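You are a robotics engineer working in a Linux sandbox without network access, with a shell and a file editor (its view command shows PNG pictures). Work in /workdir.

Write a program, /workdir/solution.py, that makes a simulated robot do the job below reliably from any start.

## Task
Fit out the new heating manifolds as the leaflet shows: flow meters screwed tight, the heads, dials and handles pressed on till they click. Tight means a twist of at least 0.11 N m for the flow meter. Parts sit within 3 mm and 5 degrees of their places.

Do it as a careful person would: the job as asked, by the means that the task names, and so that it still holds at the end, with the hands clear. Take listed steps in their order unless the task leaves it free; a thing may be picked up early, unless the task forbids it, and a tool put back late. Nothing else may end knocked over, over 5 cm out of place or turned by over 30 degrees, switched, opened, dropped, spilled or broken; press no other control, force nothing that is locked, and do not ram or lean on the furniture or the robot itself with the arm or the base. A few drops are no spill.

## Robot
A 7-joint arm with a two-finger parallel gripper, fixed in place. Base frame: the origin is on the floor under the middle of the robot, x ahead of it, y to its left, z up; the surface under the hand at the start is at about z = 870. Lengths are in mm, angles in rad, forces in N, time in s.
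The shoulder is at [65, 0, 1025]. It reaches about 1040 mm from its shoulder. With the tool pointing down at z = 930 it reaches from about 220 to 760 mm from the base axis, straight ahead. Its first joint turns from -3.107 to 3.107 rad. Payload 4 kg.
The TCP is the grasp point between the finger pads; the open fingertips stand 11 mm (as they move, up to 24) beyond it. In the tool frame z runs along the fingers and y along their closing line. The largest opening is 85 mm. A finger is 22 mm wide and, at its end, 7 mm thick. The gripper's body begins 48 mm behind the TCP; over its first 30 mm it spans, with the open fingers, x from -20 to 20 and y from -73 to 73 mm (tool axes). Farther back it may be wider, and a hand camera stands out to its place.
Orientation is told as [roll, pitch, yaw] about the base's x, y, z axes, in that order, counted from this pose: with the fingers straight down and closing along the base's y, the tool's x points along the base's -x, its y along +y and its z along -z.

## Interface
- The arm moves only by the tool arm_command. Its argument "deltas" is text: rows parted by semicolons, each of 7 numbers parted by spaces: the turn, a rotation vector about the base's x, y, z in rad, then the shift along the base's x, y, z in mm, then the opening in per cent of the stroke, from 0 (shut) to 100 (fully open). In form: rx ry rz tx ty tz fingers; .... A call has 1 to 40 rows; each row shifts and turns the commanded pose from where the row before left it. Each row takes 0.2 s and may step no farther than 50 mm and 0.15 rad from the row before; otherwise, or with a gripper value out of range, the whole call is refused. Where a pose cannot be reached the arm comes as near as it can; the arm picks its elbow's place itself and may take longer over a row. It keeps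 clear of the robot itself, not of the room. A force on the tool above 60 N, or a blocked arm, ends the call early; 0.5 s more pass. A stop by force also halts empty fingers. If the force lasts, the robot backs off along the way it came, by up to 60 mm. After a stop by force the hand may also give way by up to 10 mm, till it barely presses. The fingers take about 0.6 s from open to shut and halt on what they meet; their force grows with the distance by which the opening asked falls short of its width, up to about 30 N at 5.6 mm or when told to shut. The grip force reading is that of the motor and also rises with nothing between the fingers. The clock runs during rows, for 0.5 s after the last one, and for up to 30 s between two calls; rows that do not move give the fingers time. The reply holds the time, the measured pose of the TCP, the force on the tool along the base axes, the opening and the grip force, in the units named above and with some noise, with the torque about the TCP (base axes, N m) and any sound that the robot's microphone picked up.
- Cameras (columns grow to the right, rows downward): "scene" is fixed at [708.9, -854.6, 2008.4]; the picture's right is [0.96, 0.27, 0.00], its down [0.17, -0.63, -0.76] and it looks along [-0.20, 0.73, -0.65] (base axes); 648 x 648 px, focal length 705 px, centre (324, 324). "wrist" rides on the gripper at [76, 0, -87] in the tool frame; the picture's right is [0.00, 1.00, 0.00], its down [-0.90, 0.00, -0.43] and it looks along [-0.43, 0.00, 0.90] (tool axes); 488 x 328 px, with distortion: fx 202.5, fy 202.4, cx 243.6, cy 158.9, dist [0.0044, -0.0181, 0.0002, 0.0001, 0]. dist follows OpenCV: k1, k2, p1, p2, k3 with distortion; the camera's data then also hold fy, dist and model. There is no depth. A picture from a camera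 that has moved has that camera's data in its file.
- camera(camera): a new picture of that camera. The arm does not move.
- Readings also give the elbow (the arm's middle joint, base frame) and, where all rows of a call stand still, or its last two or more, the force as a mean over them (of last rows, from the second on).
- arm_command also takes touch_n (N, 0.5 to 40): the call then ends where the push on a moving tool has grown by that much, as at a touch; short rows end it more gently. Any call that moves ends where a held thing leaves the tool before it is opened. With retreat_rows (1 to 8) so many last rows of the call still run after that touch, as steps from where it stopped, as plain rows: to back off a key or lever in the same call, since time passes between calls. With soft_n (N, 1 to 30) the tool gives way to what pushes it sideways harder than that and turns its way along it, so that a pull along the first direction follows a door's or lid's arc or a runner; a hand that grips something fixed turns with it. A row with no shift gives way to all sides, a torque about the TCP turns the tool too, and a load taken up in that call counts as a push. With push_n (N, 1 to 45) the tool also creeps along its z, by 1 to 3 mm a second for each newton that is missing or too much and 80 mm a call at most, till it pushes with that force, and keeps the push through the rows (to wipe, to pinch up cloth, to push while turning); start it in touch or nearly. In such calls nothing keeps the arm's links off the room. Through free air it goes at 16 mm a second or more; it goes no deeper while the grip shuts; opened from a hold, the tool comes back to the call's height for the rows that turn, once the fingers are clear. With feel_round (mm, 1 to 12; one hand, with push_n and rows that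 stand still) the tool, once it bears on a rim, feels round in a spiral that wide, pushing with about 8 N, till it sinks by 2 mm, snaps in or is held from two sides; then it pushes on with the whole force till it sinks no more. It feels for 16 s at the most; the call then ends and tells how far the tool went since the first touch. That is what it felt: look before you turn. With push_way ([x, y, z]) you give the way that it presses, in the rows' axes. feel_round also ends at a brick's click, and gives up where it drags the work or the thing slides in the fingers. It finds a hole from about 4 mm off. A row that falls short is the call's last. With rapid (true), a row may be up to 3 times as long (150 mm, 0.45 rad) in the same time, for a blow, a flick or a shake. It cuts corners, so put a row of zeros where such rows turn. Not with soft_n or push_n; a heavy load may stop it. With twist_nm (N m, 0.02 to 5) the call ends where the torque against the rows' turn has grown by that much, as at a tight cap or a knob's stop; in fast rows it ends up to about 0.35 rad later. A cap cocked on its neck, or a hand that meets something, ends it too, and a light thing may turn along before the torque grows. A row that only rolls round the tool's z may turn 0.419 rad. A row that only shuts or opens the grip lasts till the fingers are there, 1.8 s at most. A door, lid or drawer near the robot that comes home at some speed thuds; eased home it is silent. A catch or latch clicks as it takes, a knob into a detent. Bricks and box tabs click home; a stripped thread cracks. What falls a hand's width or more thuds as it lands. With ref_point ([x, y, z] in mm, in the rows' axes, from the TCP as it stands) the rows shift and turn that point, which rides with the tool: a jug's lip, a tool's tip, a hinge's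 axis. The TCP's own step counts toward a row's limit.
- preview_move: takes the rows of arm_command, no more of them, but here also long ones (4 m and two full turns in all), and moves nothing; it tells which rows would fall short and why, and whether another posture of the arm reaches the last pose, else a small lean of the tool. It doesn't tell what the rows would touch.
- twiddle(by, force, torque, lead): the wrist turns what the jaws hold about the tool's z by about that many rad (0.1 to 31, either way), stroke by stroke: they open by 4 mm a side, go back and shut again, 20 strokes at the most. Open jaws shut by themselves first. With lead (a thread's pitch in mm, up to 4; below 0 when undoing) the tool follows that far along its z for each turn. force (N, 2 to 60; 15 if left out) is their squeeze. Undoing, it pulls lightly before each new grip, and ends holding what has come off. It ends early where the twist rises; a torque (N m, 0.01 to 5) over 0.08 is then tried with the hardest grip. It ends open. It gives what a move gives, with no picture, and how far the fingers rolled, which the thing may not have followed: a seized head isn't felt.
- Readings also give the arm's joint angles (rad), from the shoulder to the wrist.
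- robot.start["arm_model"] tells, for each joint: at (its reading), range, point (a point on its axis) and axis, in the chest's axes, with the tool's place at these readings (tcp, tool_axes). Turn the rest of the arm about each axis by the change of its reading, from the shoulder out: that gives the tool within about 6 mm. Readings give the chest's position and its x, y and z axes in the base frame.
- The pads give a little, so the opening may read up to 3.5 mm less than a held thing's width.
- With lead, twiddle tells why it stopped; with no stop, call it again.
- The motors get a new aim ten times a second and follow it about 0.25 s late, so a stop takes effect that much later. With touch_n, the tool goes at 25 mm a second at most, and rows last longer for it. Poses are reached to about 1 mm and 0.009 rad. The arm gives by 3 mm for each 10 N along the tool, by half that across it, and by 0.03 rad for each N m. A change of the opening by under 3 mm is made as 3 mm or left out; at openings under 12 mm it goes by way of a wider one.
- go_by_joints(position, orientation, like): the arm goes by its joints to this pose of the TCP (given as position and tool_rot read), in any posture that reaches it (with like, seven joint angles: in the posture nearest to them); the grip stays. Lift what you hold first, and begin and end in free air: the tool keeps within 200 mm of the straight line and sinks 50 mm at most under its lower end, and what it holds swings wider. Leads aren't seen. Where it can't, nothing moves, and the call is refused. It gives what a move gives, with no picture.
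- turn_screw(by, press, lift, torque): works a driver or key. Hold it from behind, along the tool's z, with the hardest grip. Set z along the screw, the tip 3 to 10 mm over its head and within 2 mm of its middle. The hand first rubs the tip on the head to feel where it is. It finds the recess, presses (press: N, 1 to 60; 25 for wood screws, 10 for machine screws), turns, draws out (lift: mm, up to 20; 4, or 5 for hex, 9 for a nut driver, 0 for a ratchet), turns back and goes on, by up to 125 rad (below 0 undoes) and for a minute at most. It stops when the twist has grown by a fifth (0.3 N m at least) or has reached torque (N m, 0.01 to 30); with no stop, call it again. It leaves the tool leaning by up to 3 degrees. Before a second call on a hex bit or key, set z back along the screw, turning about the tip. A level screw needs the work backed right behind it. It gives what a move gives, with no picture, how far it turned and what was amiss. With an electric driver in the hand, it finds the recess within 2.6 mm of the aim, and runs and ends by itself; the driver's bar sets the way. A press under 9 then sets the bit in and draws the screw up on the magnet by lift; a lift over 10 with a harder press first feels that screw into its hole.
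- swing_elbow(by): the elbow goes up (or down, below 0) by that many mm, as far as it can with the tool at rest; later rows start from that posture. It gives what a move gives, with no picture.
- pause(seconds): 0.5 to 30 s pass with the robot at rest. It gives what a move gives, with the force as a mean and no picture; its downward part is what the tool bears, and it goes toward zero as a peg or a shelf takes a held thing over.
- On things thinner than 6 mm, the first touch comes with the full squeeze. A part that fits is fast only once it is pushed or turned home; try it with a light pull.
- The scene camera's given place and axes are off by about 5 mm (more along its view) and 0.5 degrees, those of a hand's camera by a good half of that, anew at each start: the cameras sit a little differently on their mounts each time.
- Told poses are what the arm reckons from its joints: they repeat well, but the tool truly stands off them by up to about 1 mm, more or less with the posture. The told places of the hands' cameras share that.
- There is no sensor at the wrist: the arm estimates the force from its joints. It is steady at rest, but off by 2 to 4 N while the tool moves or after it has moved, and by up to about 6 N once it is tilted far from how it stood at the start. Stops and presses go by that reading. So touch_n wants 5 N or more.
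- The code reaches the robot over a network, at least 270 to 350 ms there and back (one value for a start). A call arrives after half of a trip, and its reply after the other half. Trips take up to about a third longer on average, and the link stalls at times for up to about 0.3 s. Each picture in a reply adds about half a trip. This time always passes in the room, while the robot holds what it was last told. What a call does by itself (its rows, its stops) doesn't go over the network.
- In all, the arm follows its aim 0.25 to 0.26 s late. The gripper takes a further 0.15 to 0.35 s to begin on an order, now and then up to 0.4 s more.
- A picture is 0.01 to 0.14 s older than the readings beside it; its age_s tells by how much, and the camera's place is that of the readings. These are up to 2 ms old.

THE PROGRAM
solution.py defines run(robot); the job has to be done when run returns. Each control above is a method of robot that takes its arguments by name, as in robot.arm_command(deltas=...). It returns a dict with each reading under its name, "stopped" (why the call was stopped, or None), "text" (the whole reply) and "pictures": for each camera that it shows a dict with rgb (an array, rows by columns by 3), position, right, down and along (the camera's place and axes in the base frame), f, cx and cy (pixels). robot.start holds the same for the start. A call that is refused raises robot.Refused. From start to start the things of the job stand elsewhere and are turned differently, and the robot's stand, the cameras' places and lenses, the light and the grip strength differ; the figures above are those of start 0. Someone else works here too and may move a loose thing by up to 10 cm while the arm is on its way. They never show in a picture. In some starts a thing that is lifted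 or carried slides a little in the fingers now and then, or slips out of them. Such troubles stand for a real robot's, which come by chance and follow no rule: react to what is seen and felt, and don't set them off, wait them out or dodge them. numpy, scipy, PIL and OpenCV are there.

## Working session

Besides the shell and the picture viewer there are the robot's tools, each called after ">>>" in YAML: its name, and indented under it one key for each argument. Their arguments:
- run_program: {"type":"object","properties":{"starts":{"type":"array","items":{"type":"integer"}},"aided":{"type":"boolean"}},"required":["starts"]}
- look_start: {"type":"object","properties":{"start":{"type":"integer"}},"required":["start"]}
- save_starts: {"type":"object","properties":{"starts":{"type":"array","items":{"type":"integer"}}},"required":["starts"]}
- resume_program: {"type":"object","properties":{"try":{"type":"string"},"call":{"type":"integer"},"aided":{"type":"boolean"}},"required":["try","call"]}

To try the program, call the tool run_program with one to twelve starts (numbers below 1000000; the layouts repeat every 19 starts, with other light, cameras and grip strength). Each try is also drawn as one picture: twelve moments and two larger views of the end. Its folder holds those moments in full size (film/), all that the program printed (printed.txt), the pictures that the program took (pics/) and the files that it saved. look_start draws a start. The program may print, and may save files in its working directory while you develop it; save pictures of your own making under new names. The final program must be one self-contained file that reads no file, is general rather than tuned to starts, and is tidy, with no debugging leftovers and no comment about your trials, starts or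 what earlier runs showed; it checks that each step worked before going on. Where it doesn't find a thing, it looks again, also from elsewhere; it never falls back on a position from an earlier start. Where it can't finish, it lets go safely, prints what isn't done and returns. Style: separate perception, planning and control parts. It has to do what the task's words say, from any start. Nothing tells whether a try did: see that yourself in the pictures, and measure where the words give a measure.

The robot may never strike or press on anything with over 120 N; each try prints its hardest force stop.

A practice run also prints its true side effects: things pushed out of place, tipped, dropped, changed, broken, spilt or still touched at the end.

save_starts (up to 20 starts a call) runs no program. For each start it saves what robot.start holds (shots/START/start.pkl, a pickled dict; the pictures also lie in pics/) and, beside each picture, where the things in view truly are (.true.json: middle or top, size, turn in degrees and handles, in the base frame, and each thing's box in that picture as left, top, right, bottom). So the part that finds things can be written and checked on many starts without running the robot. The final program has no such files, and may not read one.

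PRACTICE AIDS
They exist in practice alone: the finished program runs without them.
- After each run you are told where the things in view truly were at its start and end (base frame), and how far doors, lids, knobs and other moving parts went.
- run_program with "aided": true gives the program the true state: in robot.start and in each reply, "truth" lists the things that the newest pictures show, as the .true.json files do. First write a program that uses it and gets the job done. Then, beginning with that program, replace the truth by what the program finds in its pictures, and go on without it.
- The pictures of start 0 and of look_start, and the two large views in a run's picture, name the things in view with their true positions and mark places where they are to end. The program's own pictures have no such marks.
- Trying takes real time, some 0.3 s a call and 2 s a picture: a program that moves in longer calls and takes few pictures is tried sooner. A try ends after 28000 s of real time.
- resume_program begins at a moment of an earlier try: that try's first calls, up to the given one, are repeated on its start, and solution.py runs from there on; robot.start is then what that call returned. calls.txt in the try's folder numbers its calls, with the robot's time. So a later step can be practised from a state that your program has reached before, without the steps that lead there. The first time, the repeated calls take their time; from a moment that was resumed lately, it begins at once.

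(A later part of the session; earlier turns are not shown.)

View /workdir/dev/b.png

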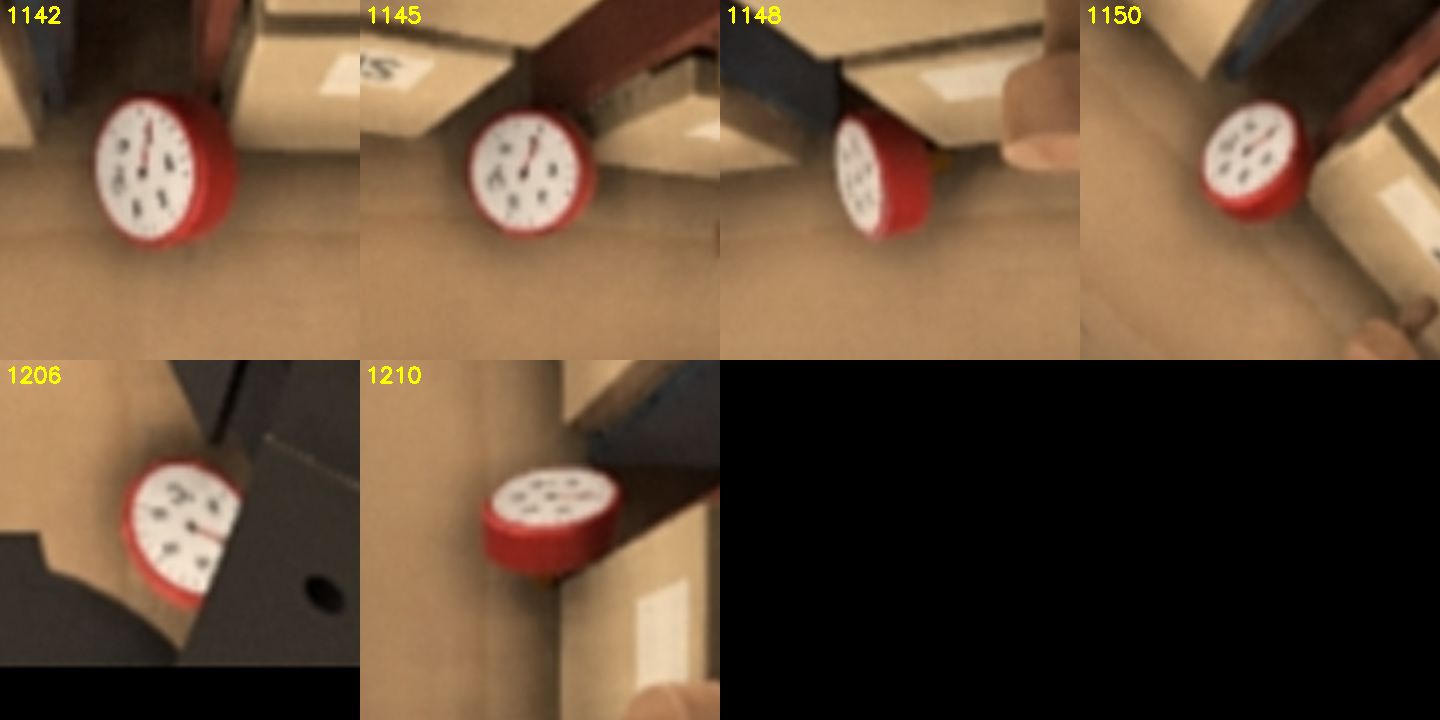

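View /workdir/dev/a.png

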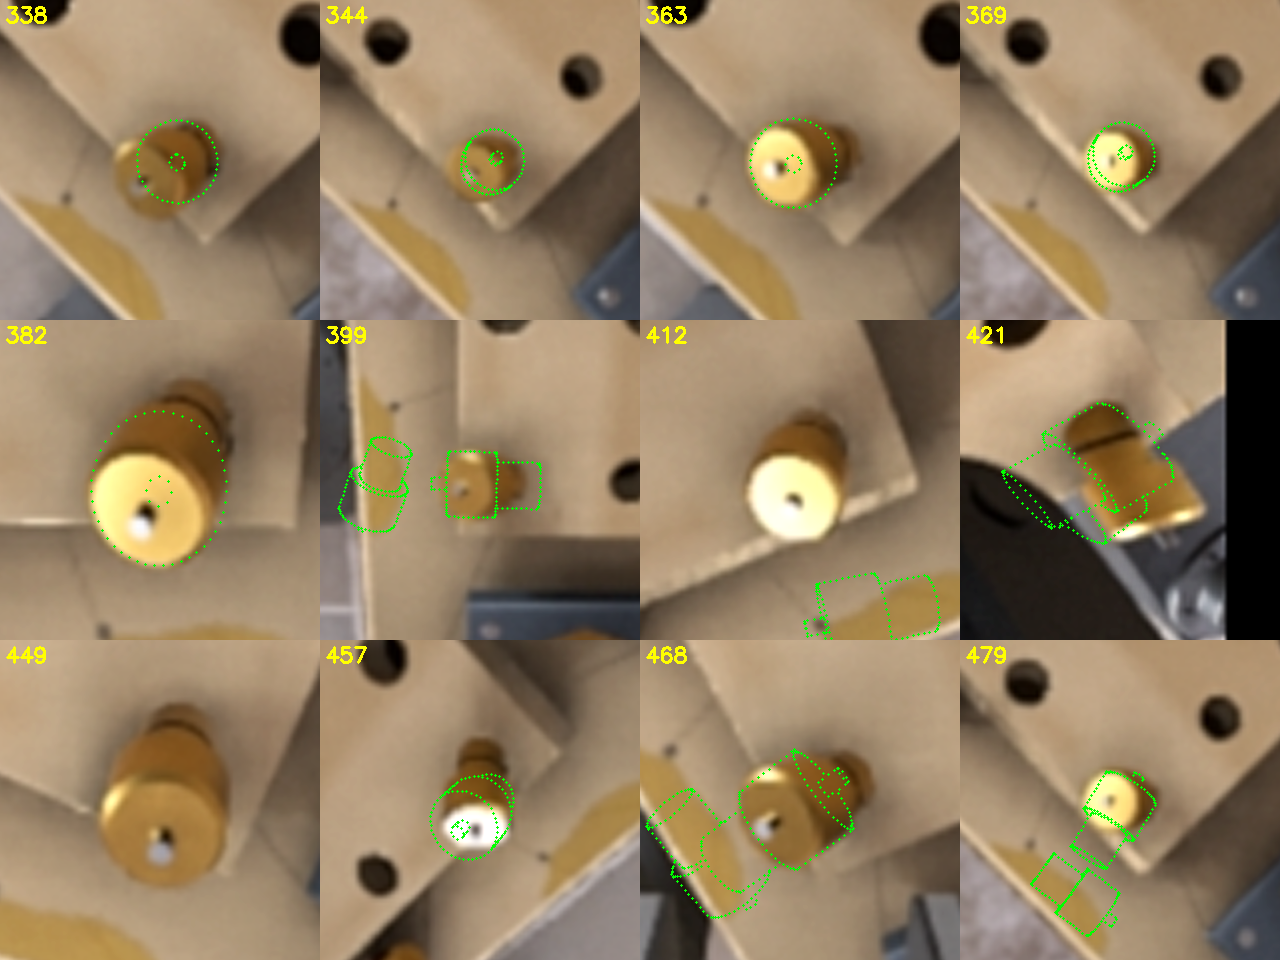

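```bash
cd /workdir; ls dev dev/src; wc -l dev/src/*.py
```

```text
dev:
L.py
a.png
a1.png
a1.py
a2.png
a2.py
a3.py
a4.py
a5.py
a6.py
b.png
b1.png
b1.py
b2.png
b2.py
b3.png
b3.py
b4.png
b4.py
b5.py
base.py
bases.pkl
brass.pkl
build.py
c1.py
c2.py
c3.py
c4.py
c5.npy
cal1.py
channel.pkl
col.py
collect.py
data.py
df1.py
df2.py
df3.py
df4.py
dr1.py
drops_026.pkl
droptest.py
e1.py
e10.py
e2.py
e3.py
e4.py
e5.py
e6.py
e7.py
e8.py
e9.py
ed.py
found.pkl
foundA.pkl
foundB.pkl
found_all.pkl
h1.py
h2.py
h3.py
i1.py
i2.py
i3.py
i4.py
i5.py
i6.py
ih0.pkl
ih1.pkl
inhand.pkl
k1.py
k2.py
keep.txt
kn1.py
knobs.pkl
leaf0.png
lw1.py
lw2.py
m1.py
mk_setups.py
mont.py
nk1.py
nk2.py
nk3.py
nk4.py
nk5.py
nk6.py
nooks.pkl
o1.py
o1.txt
o2.py
o2.txt
o3.py
o4.py
p1.py
p2.py
pf.out
pf.py
pk1.py
pp1.py
pp2.py
pp3.py
pp4.py
props26.pkl
q1.py
q10.py
q11.py
q12.py
q13.py
q2.py
q3.py
q4.py
q5.py
q6.py
q7.py
q8.py
q9.py
rec.py
replay.py
room_only.py
s1.py
s10.py
s11.py
s12.py
s13.py
s14.py
s15.py
s2.py
s3.py
s4.py
s5.py
s6.py
s7.py
s8.py
s9.py
sc0.png
sc12.png
sc16.png
sc4.png
sc8.png
se0.pkl
se1.pkl
seat.pkl
setups
sites.pkl
sl.txt
sl1.py
sol.py
sp1.py
sp_a.txt
sp_b.txt
src
src_w10
src_w11a
src_w11b
src_w13a
src_w13b
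src_w14a
src_w8
swings.pkl
t1.py
t10.py
t2.py
t3.py
t4.py
t5.py
t6.py
t6_after.txt
t6_after2.txt
t6_before.txt
t7.py
t8.py
t9.py
tr.sh
tr1.py
tw.pkl
u1.py
v.py
w1.py
w2.py
walltest.py
wl1.py
wl_a.txt
wl_b.txt
x1.py
x10.py
x11.py
x12.py
x13.py
x2.py
x3.py
x4.py
x5.py
x6.py
x7.py
x8.py
x9.py
xa.py
xb.py
z1.py

dev/src:
a_geometry.py
b_models.py
c_view.py
d_site.py
e_parts.py
g_motion.py
h_grasp.py
j_arm.py
k_skills.py
   304 dev/src/a_geometry.py
   311 dev/src/b_models.py
   180 dev/src/c_view.py
   313 dev/src/d_site.py
   474 dev/src/e_parts.py
   281 dev/src/g_motion.py
   503 dev/src/h_grasp.py
   185 dev/src/j_arm.py
   542 dev/src/k_skills.py
  3093 total
```

```bash
cd /workdir/dev; cat src/a_geometry.py src/b_models.py
```

```text
"""Fits out a pair of heating manifolds in the order of their leaflet.

Valve inserts and then heads go on the return bar, flow meters on the flow bar,
and last come the dials and the handles, red for flow and blue for return.
A part that does not lie ready for a grip from above is first stood up on the
bench or in the drilled block. Lengths are in mm, angles in rad, forces in N.

Parts of the program: geometry, models, perception, planning, control, the job.
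"""
import itertools
from contextlib import suppress
from dataclasses import dataclass, field, replace
from functools import cached_property, lru_cache, partial

import cv2
import numpy as np
from scipy import ndimage
from scipy.linalg import block_diag
from scipy.optimize import least_squares
from scipy.spatial.transform import Rotation

# =============================================================================
# Geometry
# =============================================================================

X, Y, Z = np.eye(3)


def norm(v):
    return np.linalg.norm(v, axis=-1)


def unit(v):
    return v / np.maximum(norm(v), 1e-9)[..., None]


def wrap(angle):
    return (angle + np.pi) % (2 * np.pi) - np.pi


def circle(count):
    return np.arange(count) * 2 * np.pi / count


def heading(angle):
    """Level unit vectors at these angles from the x axis."""
    return np.stack([np.cos(angle), np.sin(angle), np.zeros_like(angle)], -1)


def pose(position=(0, 0, 0), rotation=np.eye(3)):
    """A 4 x 4 pose, or a stack of them."""
    position = np.asarray(position, float)
    shape = np.broadcast_shapes(position.shape[:-1], rotation.shape[:-2])
    result = np.zeros(shape + (4, 4))
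    result[..., :3, :3], result[..., :3, 3], result[..., 3, 3] = rotation, position, 1
    return result


def rotation_by(vector):
    vector = np.asarray(vector, float)
    return Rotation.from_rotvec(vector.reshape(-1, 3)).as_matrix().reshape(vector.shape + (3,))


def turn(axis, angle):
    """The pose that turns about an axis through the origin."""
    return pose(rotation=rotation_by(np.multiply.outer(angle, axis)))


def frame(z_axis, x_hint):
    """The rotation with this z axis and its x axis nearest to the hint."""
    z_axis = unit(np.asarray(z_axis, float))
    y_axis = unit(np.cross(z_axis, x_hint))
    return np.stack(np.broadcast_arrays(np.cross(y_axis, z_axis), y_axis, z_axis), -1)


def inverse(T):
    back = np.swapaxes(T[..., :3, :3], -1, -2)
    return pose(-(back @ T[..., :3, 3:])[..., 0], back)


def apply(T, points):
    """Points (n x 3, or a single one) moved by a pose or by each pose of a stack."""
    points = np.asarray(points, float)
    if points.ndim == 1:
        return T[..., :3, :3] @ points + T[..., :3, 3]
    return points @ np.swapaxes(T[..., :3, :3], -1, -2) + T[..., None, :3, 3]


def shifted(T, offset):
    return pose(T[..., :3, 3] + offset, T[..., :3, :3])


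def nudged(T, step, pivot=(0, 0, 0)):
    """A pose shifted by step[:3] and turned by step[3:] about its own point `pivot`."""
    rotation = rotation_by(step[..., 3:]) @ T[..., :3, :3]
    return pose(apply(T, pivot) + step[..., :3] - rotation @ np.asarray(pivot, float), rotation)


def turn_between(a, b):
    """The rotation vector, in base axes, that takes pose a to pose b."""
    change = b[..., :3, :3] @ np.swapaxes(a[..., :3, :3], -1, -2)
    return Rotation.from_matrix(change.reshape(-1, 3, 3)).as_rotvec().reshape(change.shape[:-1])


def yaw_of(T):
    return np.arctan2(T[1, 0], T[0, 0])


def angle_between(a, b):
    return np.arccos(np.clip(np.sum(unit(a) * unit(b), -1), -1, 1))


def least(cost, starts, spread, rounds, count=36):
    """For each start, a state of low cost near it, found by drawing ever closer round the best so far."""
    random, states = np.random.default_rng(0), starts[:, None]
    for step in range(rounds):
        noise = random.normal(size=(len(starts), count, len(spread))) * spread * 0.75 ** step
        states = np.hstack([states, states[:, np.arange(count) % states.shape[1]] + noise])
        costs = cost(states.reshape(-1, len(spread))).reshape(len(starts), -1)
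        states = np.take_along_axis(states, np.argsort(costs)[:, :5, None], 1)
    return states[np.argsort(costs.min(1)), 0]


@dataclass(frozen=True, eq=False)
class Solid:
    """A box, or a cylinder along its own z axis. The bevels round off its lower and upper edges."""
    pose: np.ndarray
    half: np.ndarray
    round: bool = False
    colour: str = ''
    bevels: tuple = (0, 0)

    def moved(self, T):
        return Solid(T @ self.pose, self.half, self.round, self.colour, self.bevels)

    def rounded(self, *bevels):
        return replace(self, bevels=bevels)

    @cached_property
    def bounds(self):
        """The lowest and the highest corner of an upright box round the solid."""
        return self.pose[:3, 3] + np.outer((-1, 1), np.abs(self.pose[:3, :3]) @ self.half)

    def local(self, points):
        return (points - self.pose[:3, 3]) @ self.pose[:3, :3]

    def distance(self, points):
        """Signed distance of points from the surface."""
        p = np.abs(self.local(points))
        if self.round:
            gaps = [np.hypot(p[..., 0], p[..., 1]) - self.half[0], p[..., 2] - self.half[2]]
        else:
            gaps = [p[..., i] - self.half[i] for i in range(3)]
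        outside = np.sqrt(sum(np.maximum(gap, 0) ** 2 for gap in gaps))
        return outside + np.minimum(np.maximum.reduce(gaps), 0)

    def entry(self, eye, rays):
        """How far along each unit ray from the eye the solid begins; infinite for a miss."""
        start, rays = self.local(eye), rays @ self.pose[:3, :3] + 1e-9
        low, high = (-self.half - start) / rays, (self.half - start) / rays
        enter, leave = np.minimum(low, high), np.maximum(low, high)
        if self.round:
            spread = rays[..., 0] ** 2 + rays[..., 1] ** 2
            middle = -(rays[..., :2] @ start[:2]) / spread
            square = middle ** 2 - (start[:2] @ start[:2] - self.half[0] ** 2) / spread
            chord = np.sqrt(np.maximum(square, 0))
            enter[..., 0] = enter[..., 1] = middle - chord
            leave[..., 0] = leave[..., 1] = middle + chord
        enter = np.maximum(np.maximum(enter[..., 0], enter[..., 1]), enter[..., 2])
        leave = np.minimum(np.minimum(leave[..., 0], leave[..., 1]), leave[..., 2])
        return np.where((enter < leave) & (enter > 0), enter, np.inf)

    def edges(self, eye, spacing=2.0):
        """Points on the lines that may show as edges from the eye.

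        Also returns their tangents, and how the bevels seem to shift them.
        """
        def line(middle, axis):
            length = self.half @ axis
            count = max(1, int(2 * length / spacing))
            steps = (np.arange(count) + 0.5) / count * 2 - 1
            return middle + np.outer(steps * length, axis), np.tile(axis, (count, 1))

        if self.round:
            radius, (x, y, _) = self.half[0], self.local(eye)
            angles = circle(max(8, int(2 * np.pi * radius / spacing)))
            lines = [(heading(angles) * radius + Z * end * self.half[2], heading(angles + np.pi / 2))
                     for end in (-1, 1)]
            graze = np.arccos(radius / max(np.hypot(x, y), radius))
            lines += [line(heading(np.arctan2(y, x) + side * graze) * radius, Z) for side in (-1, 1)]
        else:
            lines = [line((a * u + b * v) * self.half, axis)
                     for u, v, axis in ((X, Y, Z), (Y, Z, X), (Z, X, Y))
                     for a, b in itertools.product((-1, 1), repeat=2)]
        points, tangents = map(np.vstack, zip(*lines))
        corners = np.sign(points) * (1 - np.abs(tangents))
        if self.round:
            corners[:, :2] = unit(points[:, :2])
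        across = unit(np.cross(tangents, points - self.local(eye)))
        jut = np.sum(corners * across, 1)
        insets = np.where(points[:, 2] > 0, *self.bevels[::-1]) * (np.clip(jut, -1, 1) - jut)
        axes = self.pose[:3, :3].T
        return apply(self.pose, points), tangents @ axes, insets[:, None] * across @ axes

    def patches(self, spacing):
        """Middles of small patches that tile the surface, with their normals times their areas."""
        def cells(half):
            count = max(1, round(2 * half / spacing))
            return ((np.arange(count) + 0.5) / count * 2 - 1) * half

        tiles = []
        if self.round:
            radius, length = self.half[0], self.half[2]
            ring = heading(circle(max(8, round(2 * np.pi * radius / spacing))))
            area = 4 * np.pi * radius * length / len(ring) / len(cells(length))
            tiles += [(ring * radius + Z * z, ring * area) for z in cells(length)]
            radii = cells(radius / 2) + radius / 2
            for r, end in itertools.product(radii, (-Z, Z)):
                ring = heading(circle(max(4, round(2 * np.pi * r / spacing))))
                area = 2 * np.pi * r * radius / len(radii) / len(ring)
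                tiles.append((ring * r + end * length, ring * 0 + end * area))
        else:
            for (u, v, w), end in itertools.product(((X, Y, Z), (Y, Z, X), (Z, X, Y)), (-1, 1)):
                face = np.array([a * u + b * v for a in cells(self.half @ u) for b in cells(self.half @ v)])
                area = 4 * (self.half @ u) * (self.half @ v) / len(face)
                tiles.append((face + end * w * self.half, face * 0 + end * w * area))
        points, normals = map(np.vstack, zip(*tiles))
        return apply(self.pose, points), normals @ self.pose[:3, :3].T

    def outline(self):
        """Points whose convex hull is the solid."""
        if self.round:
            rim = heading(circle(24)) * self.half[0]
            points = np.vstack([rim - Z * self.half[2], rim + Z * self.half[2]])
        else:
            points = np.array(list(itertools.product((-1, 1), repeat=3))) * self.half
        return apply(self.pose, points)

    def skin(self, spacing):
        """Points all over the surface, edges included."""
        def steps(half):
            return np.linspace(-half, half, int(np.ceil(2 * half / spacing)) + 1)

        if self.round:
            radius, length = self.half[0], self.half[2]
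            rim = heading(circle(max(8, int(2 * np.pi * radius / spacing)))) * radius
            disc = np.array([[x, y, 0] for x in steps(radius) for y in steps(radius)] + [[0, 0, 0]])
            disc = disc[norm(disc) < radius - 1]
            points = np.vstack([rim + Z * z for z in steps(length)]
                               + [disc + Z * length, disc - Z * length])
        else:
            points = np.array(list(itertools.product(*map(steps, self.half))))
            points = points[np.isclose(np.abs(points), self.half).any(1)]
        return apply(self.pose, points)


def box(x, y, z, colour=''):
    """A box between the limits given for each axis."""
    limits = np.array([x, y, z], float)
    return Solid(pose(limits.mean(1)), np.abs(limits[:, 1] - limits[:, 0]) / 2, False, colour)


def rod(start, end, diameter, colour=''):
    start, end = np.array(start, float), np.array(end, float)
    axes = frame(end - start, Y if abs(unit(end - start)[0]) > 0.9 else X)
    half = np.array([diameter, diameter, norm(end - start)]) / 2
    return Solid(pose((start + end) / 2, axes), half, True, colour)


def post(diameter, bottom, top, colour='', at=(0, 0)):
    return rod((*at, bottom), (*at, top), diameter, colour)


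def moved(solids, T):
    return [solid.moved(T) for solid in solids]


def clearance(solids, points, reach=60.0):
    """Distance of each point from the nearest solid, up to `reach`."""
    flat = points.reshape(-1, 3)
    result = np.full(len(flat), reach)
    if len(flat) and solids:
        x, y, z = columns = flat.T.copy()
        lows, highs = np.stack([solid.bounds for solid in solids], 1) + [[[-reach]], [[reach]]]
        for i in np.flatnonzero(np.all((lows < columns.max(1)) & (highs > columns.min(1)), 1)):
            low, high = lows[i], highs[i]
            near = np.flatnonzero((z < high[2]) & (x > low[0]) & (x < high[0]) & (y > low[1]) & (y < high[1]))
            if len(near):
                result[near] = np.minimum(result[near], solids[i].distance(flat[near]))
    return result.reshape(points.shape[:-1])


def cast(solids, eye, rays):
    """The distance to, and the number of, the first solid along each ray (-1 for none)."""
    entries = np.array([np.full(rays.shape[:-1], np.inf)] + [s.entry(eye, rays) for s in solids])
    return entries.min(0), entries.argmin(0) - 1


def hidden(solids, eye, points, slack=0.5):
    """Which points cannot be seen from the eye."""
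    sight = np.linspace(points.mean(0), eye, 24)
    slop = norm(points - sight[0]).max() + norm(sight[1] - sight[0])
    solids = [solid for solid in solids if solid.distance(sight).min() < slop]
    return cast(solids, eye, unit(points - eye))[0] < norm(points - eye) - slack


# =============================================================================
# Models
# =============================================================================

# --- The manifolds. Their frame lies on the bench midway between the dial
# --- pockets; x points from the flow bar to the return bar, y to the ball valves.

BAR = 42.0
FLOW_PORTS = [np.array([-BAR, -58.0 - 50 * i, 76.0]) for i in range(4)]
RETURN_PORTS = [np.array([BAR, -83.0 - 50 * i, 74.0]) for i in range(4)]
POCKETS = {'red': np.array([-BAR, 0.0, 76.0]), 'blue': np.array([BAR, 0.0, 76.0])}
SPINDLES = {'red': np.array([-BAR, 65.0, 76.0]), 'blue': np.array([BAR, 65.0, 76.0])}
PLATE = box((-87.5, 78.5), (-307, 107), (0, 12), 'dark')
BRACKETS = [box((-72, 72), span, (12, 22), 'steel') for span in ((-42, -17), (-270, -245))]


def manifold_solids():
    solids = [PLATE, *BRACKETS]
    for x in (-BAR, BAR):
        solids += [box((x - 16, x + 16), (-271, 26), (22, 54), 'steel'),
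                   rod((x, -285, 38), (x, -271, 38), 31, 'brass'),
                   rod((x, 26, 38), (x, 41, 38), 35, 'brass'),
                   rod((x, 41, 38), (x, 89, 38), 28, 'brass'),
                   rod((x, 89, 38), (x, 103, 38), 35, 'brass'),
                   post(18, 54, 76, 'brass', (x, 0)),
                   post(20, 50, 66, 'brass', (x, 65)),
                   box((x - 3, x + 3), (60, 70), (66, 76), 'steel')]
    for x, y, top in FLOW_PORTS + RETURN_PORTS:
        solids += [post(28, 54, top, 'brass', (x, y)),
                   rod((x - 41, y, 38), (x - 25, y, 38), 21, 'brass'),
                   rod((x - 25, y, 38), (x - 16, y, 38), 26, 'brass')]
    return solids + [post(34, 54, 62, 'steel', port[:2]) for port in RETURN_PORTS]


MANIFOLD = manifold_solids()

# --- The drilled block. Its frame lies on the bench under the first row of holes.

BLOCK = box((-84, 84), (-22, 160), (0, 26), 'wood')
HOLES = ([(np.array([x, y, 26.0]), 16.6) for y in (0, 60) for x in (-69, -23, 23, 69)]
         + [(np.array([x, 130, 26.0]), 8.6) for x in (-45, 45)])

# --- The bench. Its frame lies on the front edge, with x across the top.

BENCH_LEVEL = 870.0
BENCH_TOP = box((0, 900), (-2000, 2000), (-60, 0), 'wood')
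BENCH_DEPTH = 376.0     # as far as the knobs of the drawers at its back
DRAWER_FRONTS = 409.0
DRAWERS = box((DRAWER_FRONTS, 900), (-2000, 2000), (0, 900), 'any')
HIGH_KNOBS = box((BENCH_DEPTH, DRAWER_FRONTS), (-2000, 2000), (260, 900), 'any')


def knobs(span):
    """What the lower knobs may take up along a span of the bench: the lowest one, its neck, those above."""
    return [box((BENCH_DEPTH, BENCH_DEPTH + 15), span, (15, 43), 'any'),
            box((BENCH_DEPTH + 15, DRAWER_FRONTS), (span[0] + 9, span[1] - 9), (22, 36), 'any'),
            box((BENCH_DEPTH, DRAWER_FRONTS), span, (97, 260), 'any')]


# --- The parts. A part's z runs up from the end that goes on the manifold.


@dataclass(frozen=True, eq=False)
class Waist:
    """A stretch of a part that the pads can take between them."""
    width: float
    low: float
    high: float
    across: tuple = (1, 0, 0)
    flat: float = 0.0       # the breadth of its faces; none where it is round
    cost: float = 0.0


@dataclass(frozen=True, eq=False)
class Kind:
    name: str
    solids: list
    signs: tuple            # the colours by which it is spotted
    middle: float           # the height of the middle of what shows most
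    tilts: tuple            # the angles, in degrees, at which it can rest, the usual one first
    waists: tuple           # the first one is taken for fitting
    tips: float             # the height of the fingertips in that grip
    slant: float = 0.0      # how far that grip may slant
    shoulder: float = 0.0   # the length of the shank, if it has one
    proud: float = 0.0      # how far over its seat it rests before it is made fast
    rim: float = 14.0       # how far over its seat it is held up if it misses the way in
    roll: float = 75.0      # how far it tends to roll after a fall
    wan: float = -1.0       # the least vote that its white gets: a dial's face may take the wood's tint

    @cached_property
    def pivot(self):
        return Z * self.middle

    @cached_property
    def length(self):
        return self.hull[:, 2].max()

    @cached_property
    def lying(self):
        """The tilt at which it lies on its side."""
        return next(tilt for tilt in self.tilts if 60 < tilt < 120)

    @cached_property
    def shank(self):
        """The diameter of the shank; infinite if it has none."""
        return 2 * self.solids[0].half[0] if self.shoulder else np.inf

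    @cached_property
    def slide(self):
        """How far it can slide down in the fingers before it falls."""
        return self.waists[0].high - self.tips

    @cached_property
    def round(self):
        return self.solids[0].round

    @cached_property
    def hull(self):
        return np.vstack([solid.outline()[::2 if solid.round else 1] for solid in self.solids])

    @cached_property
    def skin(self):
        return np.vstack([solid.skin(5.0) for solid in self.solids])

    @cached_property
    def fine_skin(self):
        points = np.vstack([solid.skin(2.5) for solid in self.solids])
        return points[clearance(self.solids, points) > -0.3]

    @cached_property
    def patches(self):
        """Middles, normals times areas, and colour numbers of patches of the painted surface."""
        tiles = []
        for solid in self.solids:
            points, normals = solid.patches(6.0)
            bare = clearance(self.solids, points + 0.05 * unit(normals)) > 0
            if solid.colour in PAINTS:
                tiles.append((points[bare], normals[bare], [PAINTS.index(solid.colour)] * bare.sum()))
        points, normals, paints = map(np.concatenate, zip(*tiles))
        return points, normals, paints.astype(int)


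PAINTS = ('red', 'blue', 'white', 'brass')

INSERT = Kind('valve insert',
              [post(15.5, 0, 14.5, 'brass').rounded(1.2, 0), post(22, 14.5, 30.7, 'brass').rounded(1, 1.6),
               post(4, 30.7, 36, 'steel')],
              signs=('brass',), middle=20, tilts=(0, 79, 90), waists=(Waist(22, 15, 30),),
              tips=17.5, slant=0.55, shoulder=14.5)
HEAD = Kind('valve head',
            [post(40.2, 0, 6.2, 'white').rounded(1.8, 0), post(40.2, 6.2, 10.7, 'blue'),
             post(40.2, 10.7, 50.2, 'white').rounded(0, 5.5), post(15.7, 50.2, 53, 'blue'),
             post(30, -0.1, 1, 'dark')],
            signs=('white',), middle=25, tilts=(90, 0, 180, 170), waists=(Waist(40, 1, 47),), tips=20,
            proud=4.5, rim=20, roll=150)
METER = Kind('flow meter',
             [post(15, 0, 13, 'brass').rounded(2, 0), post(27, 13, 31.6, 'red').rounded(0.5, 2.7),
              post(17.3, 31.6, 66, 'white').rounded(0, 3.1)],
             signs=('red',), middle=24, tilts=(98.5, 0, 180),
             waists=(Waist(27, 13, 31), Waist(17, 33, 63, cost=0.8)),
             tips=22, shoulder=13, proud=4.4, rim=10.5)
DIALS = {colour: Kind(f'{colour} dial',
                      [post(7.3, 0, 16.2, 'brass'), post(40, 16.2, 32, colour).rounded(0.5, 2.6),
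                       post(34.8, 32, 32.3, 'white')],
                      signs=(colour, 'white'), middle=24, tilts=(0, 46, 90, 180),
                      waists=(Waist(40, 16, 32), Waist(7.5, 0, 15, cost=2.0)),
                      tips=19, shoulder=16, proud=4.8, rim=13, wan=0.0)
         for colour in ('blue', 'red')}
HANDLES = {colour: Kind(f'{colour} handle',
                        [box((-11, 11), (-8, 8), (0, 16), colour).rounded(1.8, 1.8),
                         box((-27, 27), (-3.2, 3.2), (11.8, 28), colour).rounded(3.2, 3.2)],
                        signs=(colour,), middle=16, tilts=(90, 0, 180),
                        waists=(Waist(16, 0, 16, (0, 1, 0), flat=20), Waist(54, 12, 28, flat=6),
                                Waist(22, 0, 11, flat=14)),
                        tips=4, proud=5, rim=10)
           for colour in ('blue', 'red')}
STOCK = {INSERT: 4, HEAD: 4, METER: 4, **dict.fromkeys([*DIALS.values(), *HANDLES.values()], 1)}


@dataclass(eq=False)
class Part:
    kind: Kind
    pose: np.ndarray
    merit: float = 0.0
    fitted: bool = False
    setbacks: int = 0
    tried: list = field(default_factory=list)       # poses of the tool in which it has been gone for
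    history: list = field(default_factory=list)     # poses from which it has been taken

    @property
    def solids(self):
        return moved(self.kind.solids, self.pose)

    @property
    def middle(self):
        return apply(self.pose, self.kind.pivot)

    @property
    def tilt(self):
        return angle_between(self.pose[:3, 2], Z)

    @property
    def doubtful(self):
        """Whether it may be no more than a stain or a shadow."""
        return self.merit < 0.62 and not self.history

    def near(self, other):
        return (self.kind is other.kind and norm(self.middle - other.middle) < 5
                and angle_between(self.pose[:3, 2], other.pose[:3, 2]) < 0.3)


@dataclass(eq=False)
class Seat:
    """A place on the manifolds. `base` is the seat that has to be filled before it."""
    kind: Kind
    top: np.ndarray     # its highest point while it is empty
    pose: np.ndarray
    base: 'Seat' = None
    part: Part = None
    visited: bool = False

    @property
    def vacant(self):
        return self.part is None and (self.base is None or self.base.part is not None)

    @property
    def perch(self):
        return shifted(self.pose, Z * self.kind.proud)


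def seats_on(manifold):
    """All seats, in the order of the leaflet."""
    def seat(kind, top, depth, base=None):
        return Seat(kind, apply(manifold, top), manifold @ pose(top - Z * depth) @ turn(Z, np.pi / 2), base)

    inserts = [seat(INSERT, port, INSERT.shoulder) for port in RETURN_PORTS]
    heads = [seat(HEAD, port + Z * 22, 28, base) for port, base in zip(RETURN_PORTS, inserts)]
    meters = [seat(METER, port, 12) for port in FLOW_PORTS]
    dials = [seat(kind, POCKETS[colour], kind.shoulder) for colour, kind in DIALS.items()]
    handles = [seat(kind, SPINDLES[colour], 10) for colour, kind in HANDLES.items()]
    return inserts + heads + meters + dials + handles


# --- The mast on the robot's stand, in the base frame.

MAST = post(90, 740, 1600, at=(-65, 170))
MAST_HEAD = np.array([-30.0, 185, 1500])

# --- The hand, in the tool frame.

STROKE = 85.0
PAD_WIDTH, PAD_LENGTH = 22.0, 37.5
CAMERA_MOUNT = pose((76, 0, -87), frame((-0.43, 0, 0.903), Y))


def fingertip(opening):
    """How far the fingertips stand beyond the TCP at this opening."""
    return np.sqrt(57.5 ** 2 - (opening / 2 - 5.7) ** 2) - 33.0


def link(a, b, size):
    """A bar of the finger linkage between two joints given as (y, z)."""
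    a, b = np.array([0, *a], float), np.array([0, *b], float)
    return Solid(pose((a + b) / 2, frame(b - a, X)), np.array(size) / 2)


def finger_solids(opening):
    """Pads first, then what carries them."""
    face, tip = opening / 2, fingertip(opening)
    knuckle = (62.0, -70 - 0.22 * opening)
    pad = [box((-11, 11), (face, face + 7.5), (tip - PAD_LENGTH, tip)),
           box((-7.5, 7.5), (face + 7.5, face + 13), (tip - PAD_LENGTH, tip - 6))]
    linkage = [box((-14, 14), (face + 1, face + 15), (tip - 51, tip - PAD_LENGTH)),
               link((face + 8, tip - 46), (face + 25.7, tip - 52), (28, 13, 28)),
               link((face + 25.7, tip - 51), knuckle, (28, 14, 62)),
               link((13, -77.5), (face + 7.5, tip - 45), (39, 12, 65.5))]
    other = turn(Z, np.pi)
    return pad + moved(pad, other), linkage + moved(linkage, other)


HAND_BODY = [box((-16, 16), (-19, 19), (-70, -50)),
             box((-20, 20), (-62, 62), (-100, -66)),
             post(77, -250, -103),
             box((-57, -33), (-18, 18), (-123, -85)),
             Solid(CAMERA_MOUNT @ pose((0, 0, -12)), np.array([16.0, 14, 13])),
             link((0, 0), (0, 38), (10, 12, 46)).moved(pose((34, 0, -124), frame((0.91, 0, 0.42), Y))),
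             box((30, 79), (-52, 52), (-177, -146))]
WRIST = post(96, -350, -260).outline()


def hand_solids(opening):
    pads, linkage = finger_solids(opening)
    return pads + linkage + HAND_BODY


@lru_cache(maxsize=None)
def hand_skins(coarse):
    spacings, skins = (14, 30, 35) if coarse else (4, 7.5, 16), []
    for opening in range(int(STROKE) + 1):
        groups = [np.vstack([solid.skin(spacing) for solid in solids])
                  for solids, spacing in zip((*finger_solids(opening), HAND_BODY), spacings)]
        skins.append(np.vstack(groups))
    return np.array(skins), np.repeat((0.0, 1.0, 6.0), [len(group) for group in groups])


def hand_points(opening, coarse=False):
    """Points on the hand at an opening, or at each of several, and the berth that each should be given."""
    skins, berths = hand_skins(coarse)
    return skins[np.int32(np.minimum(opening, STROKE))], berths
```

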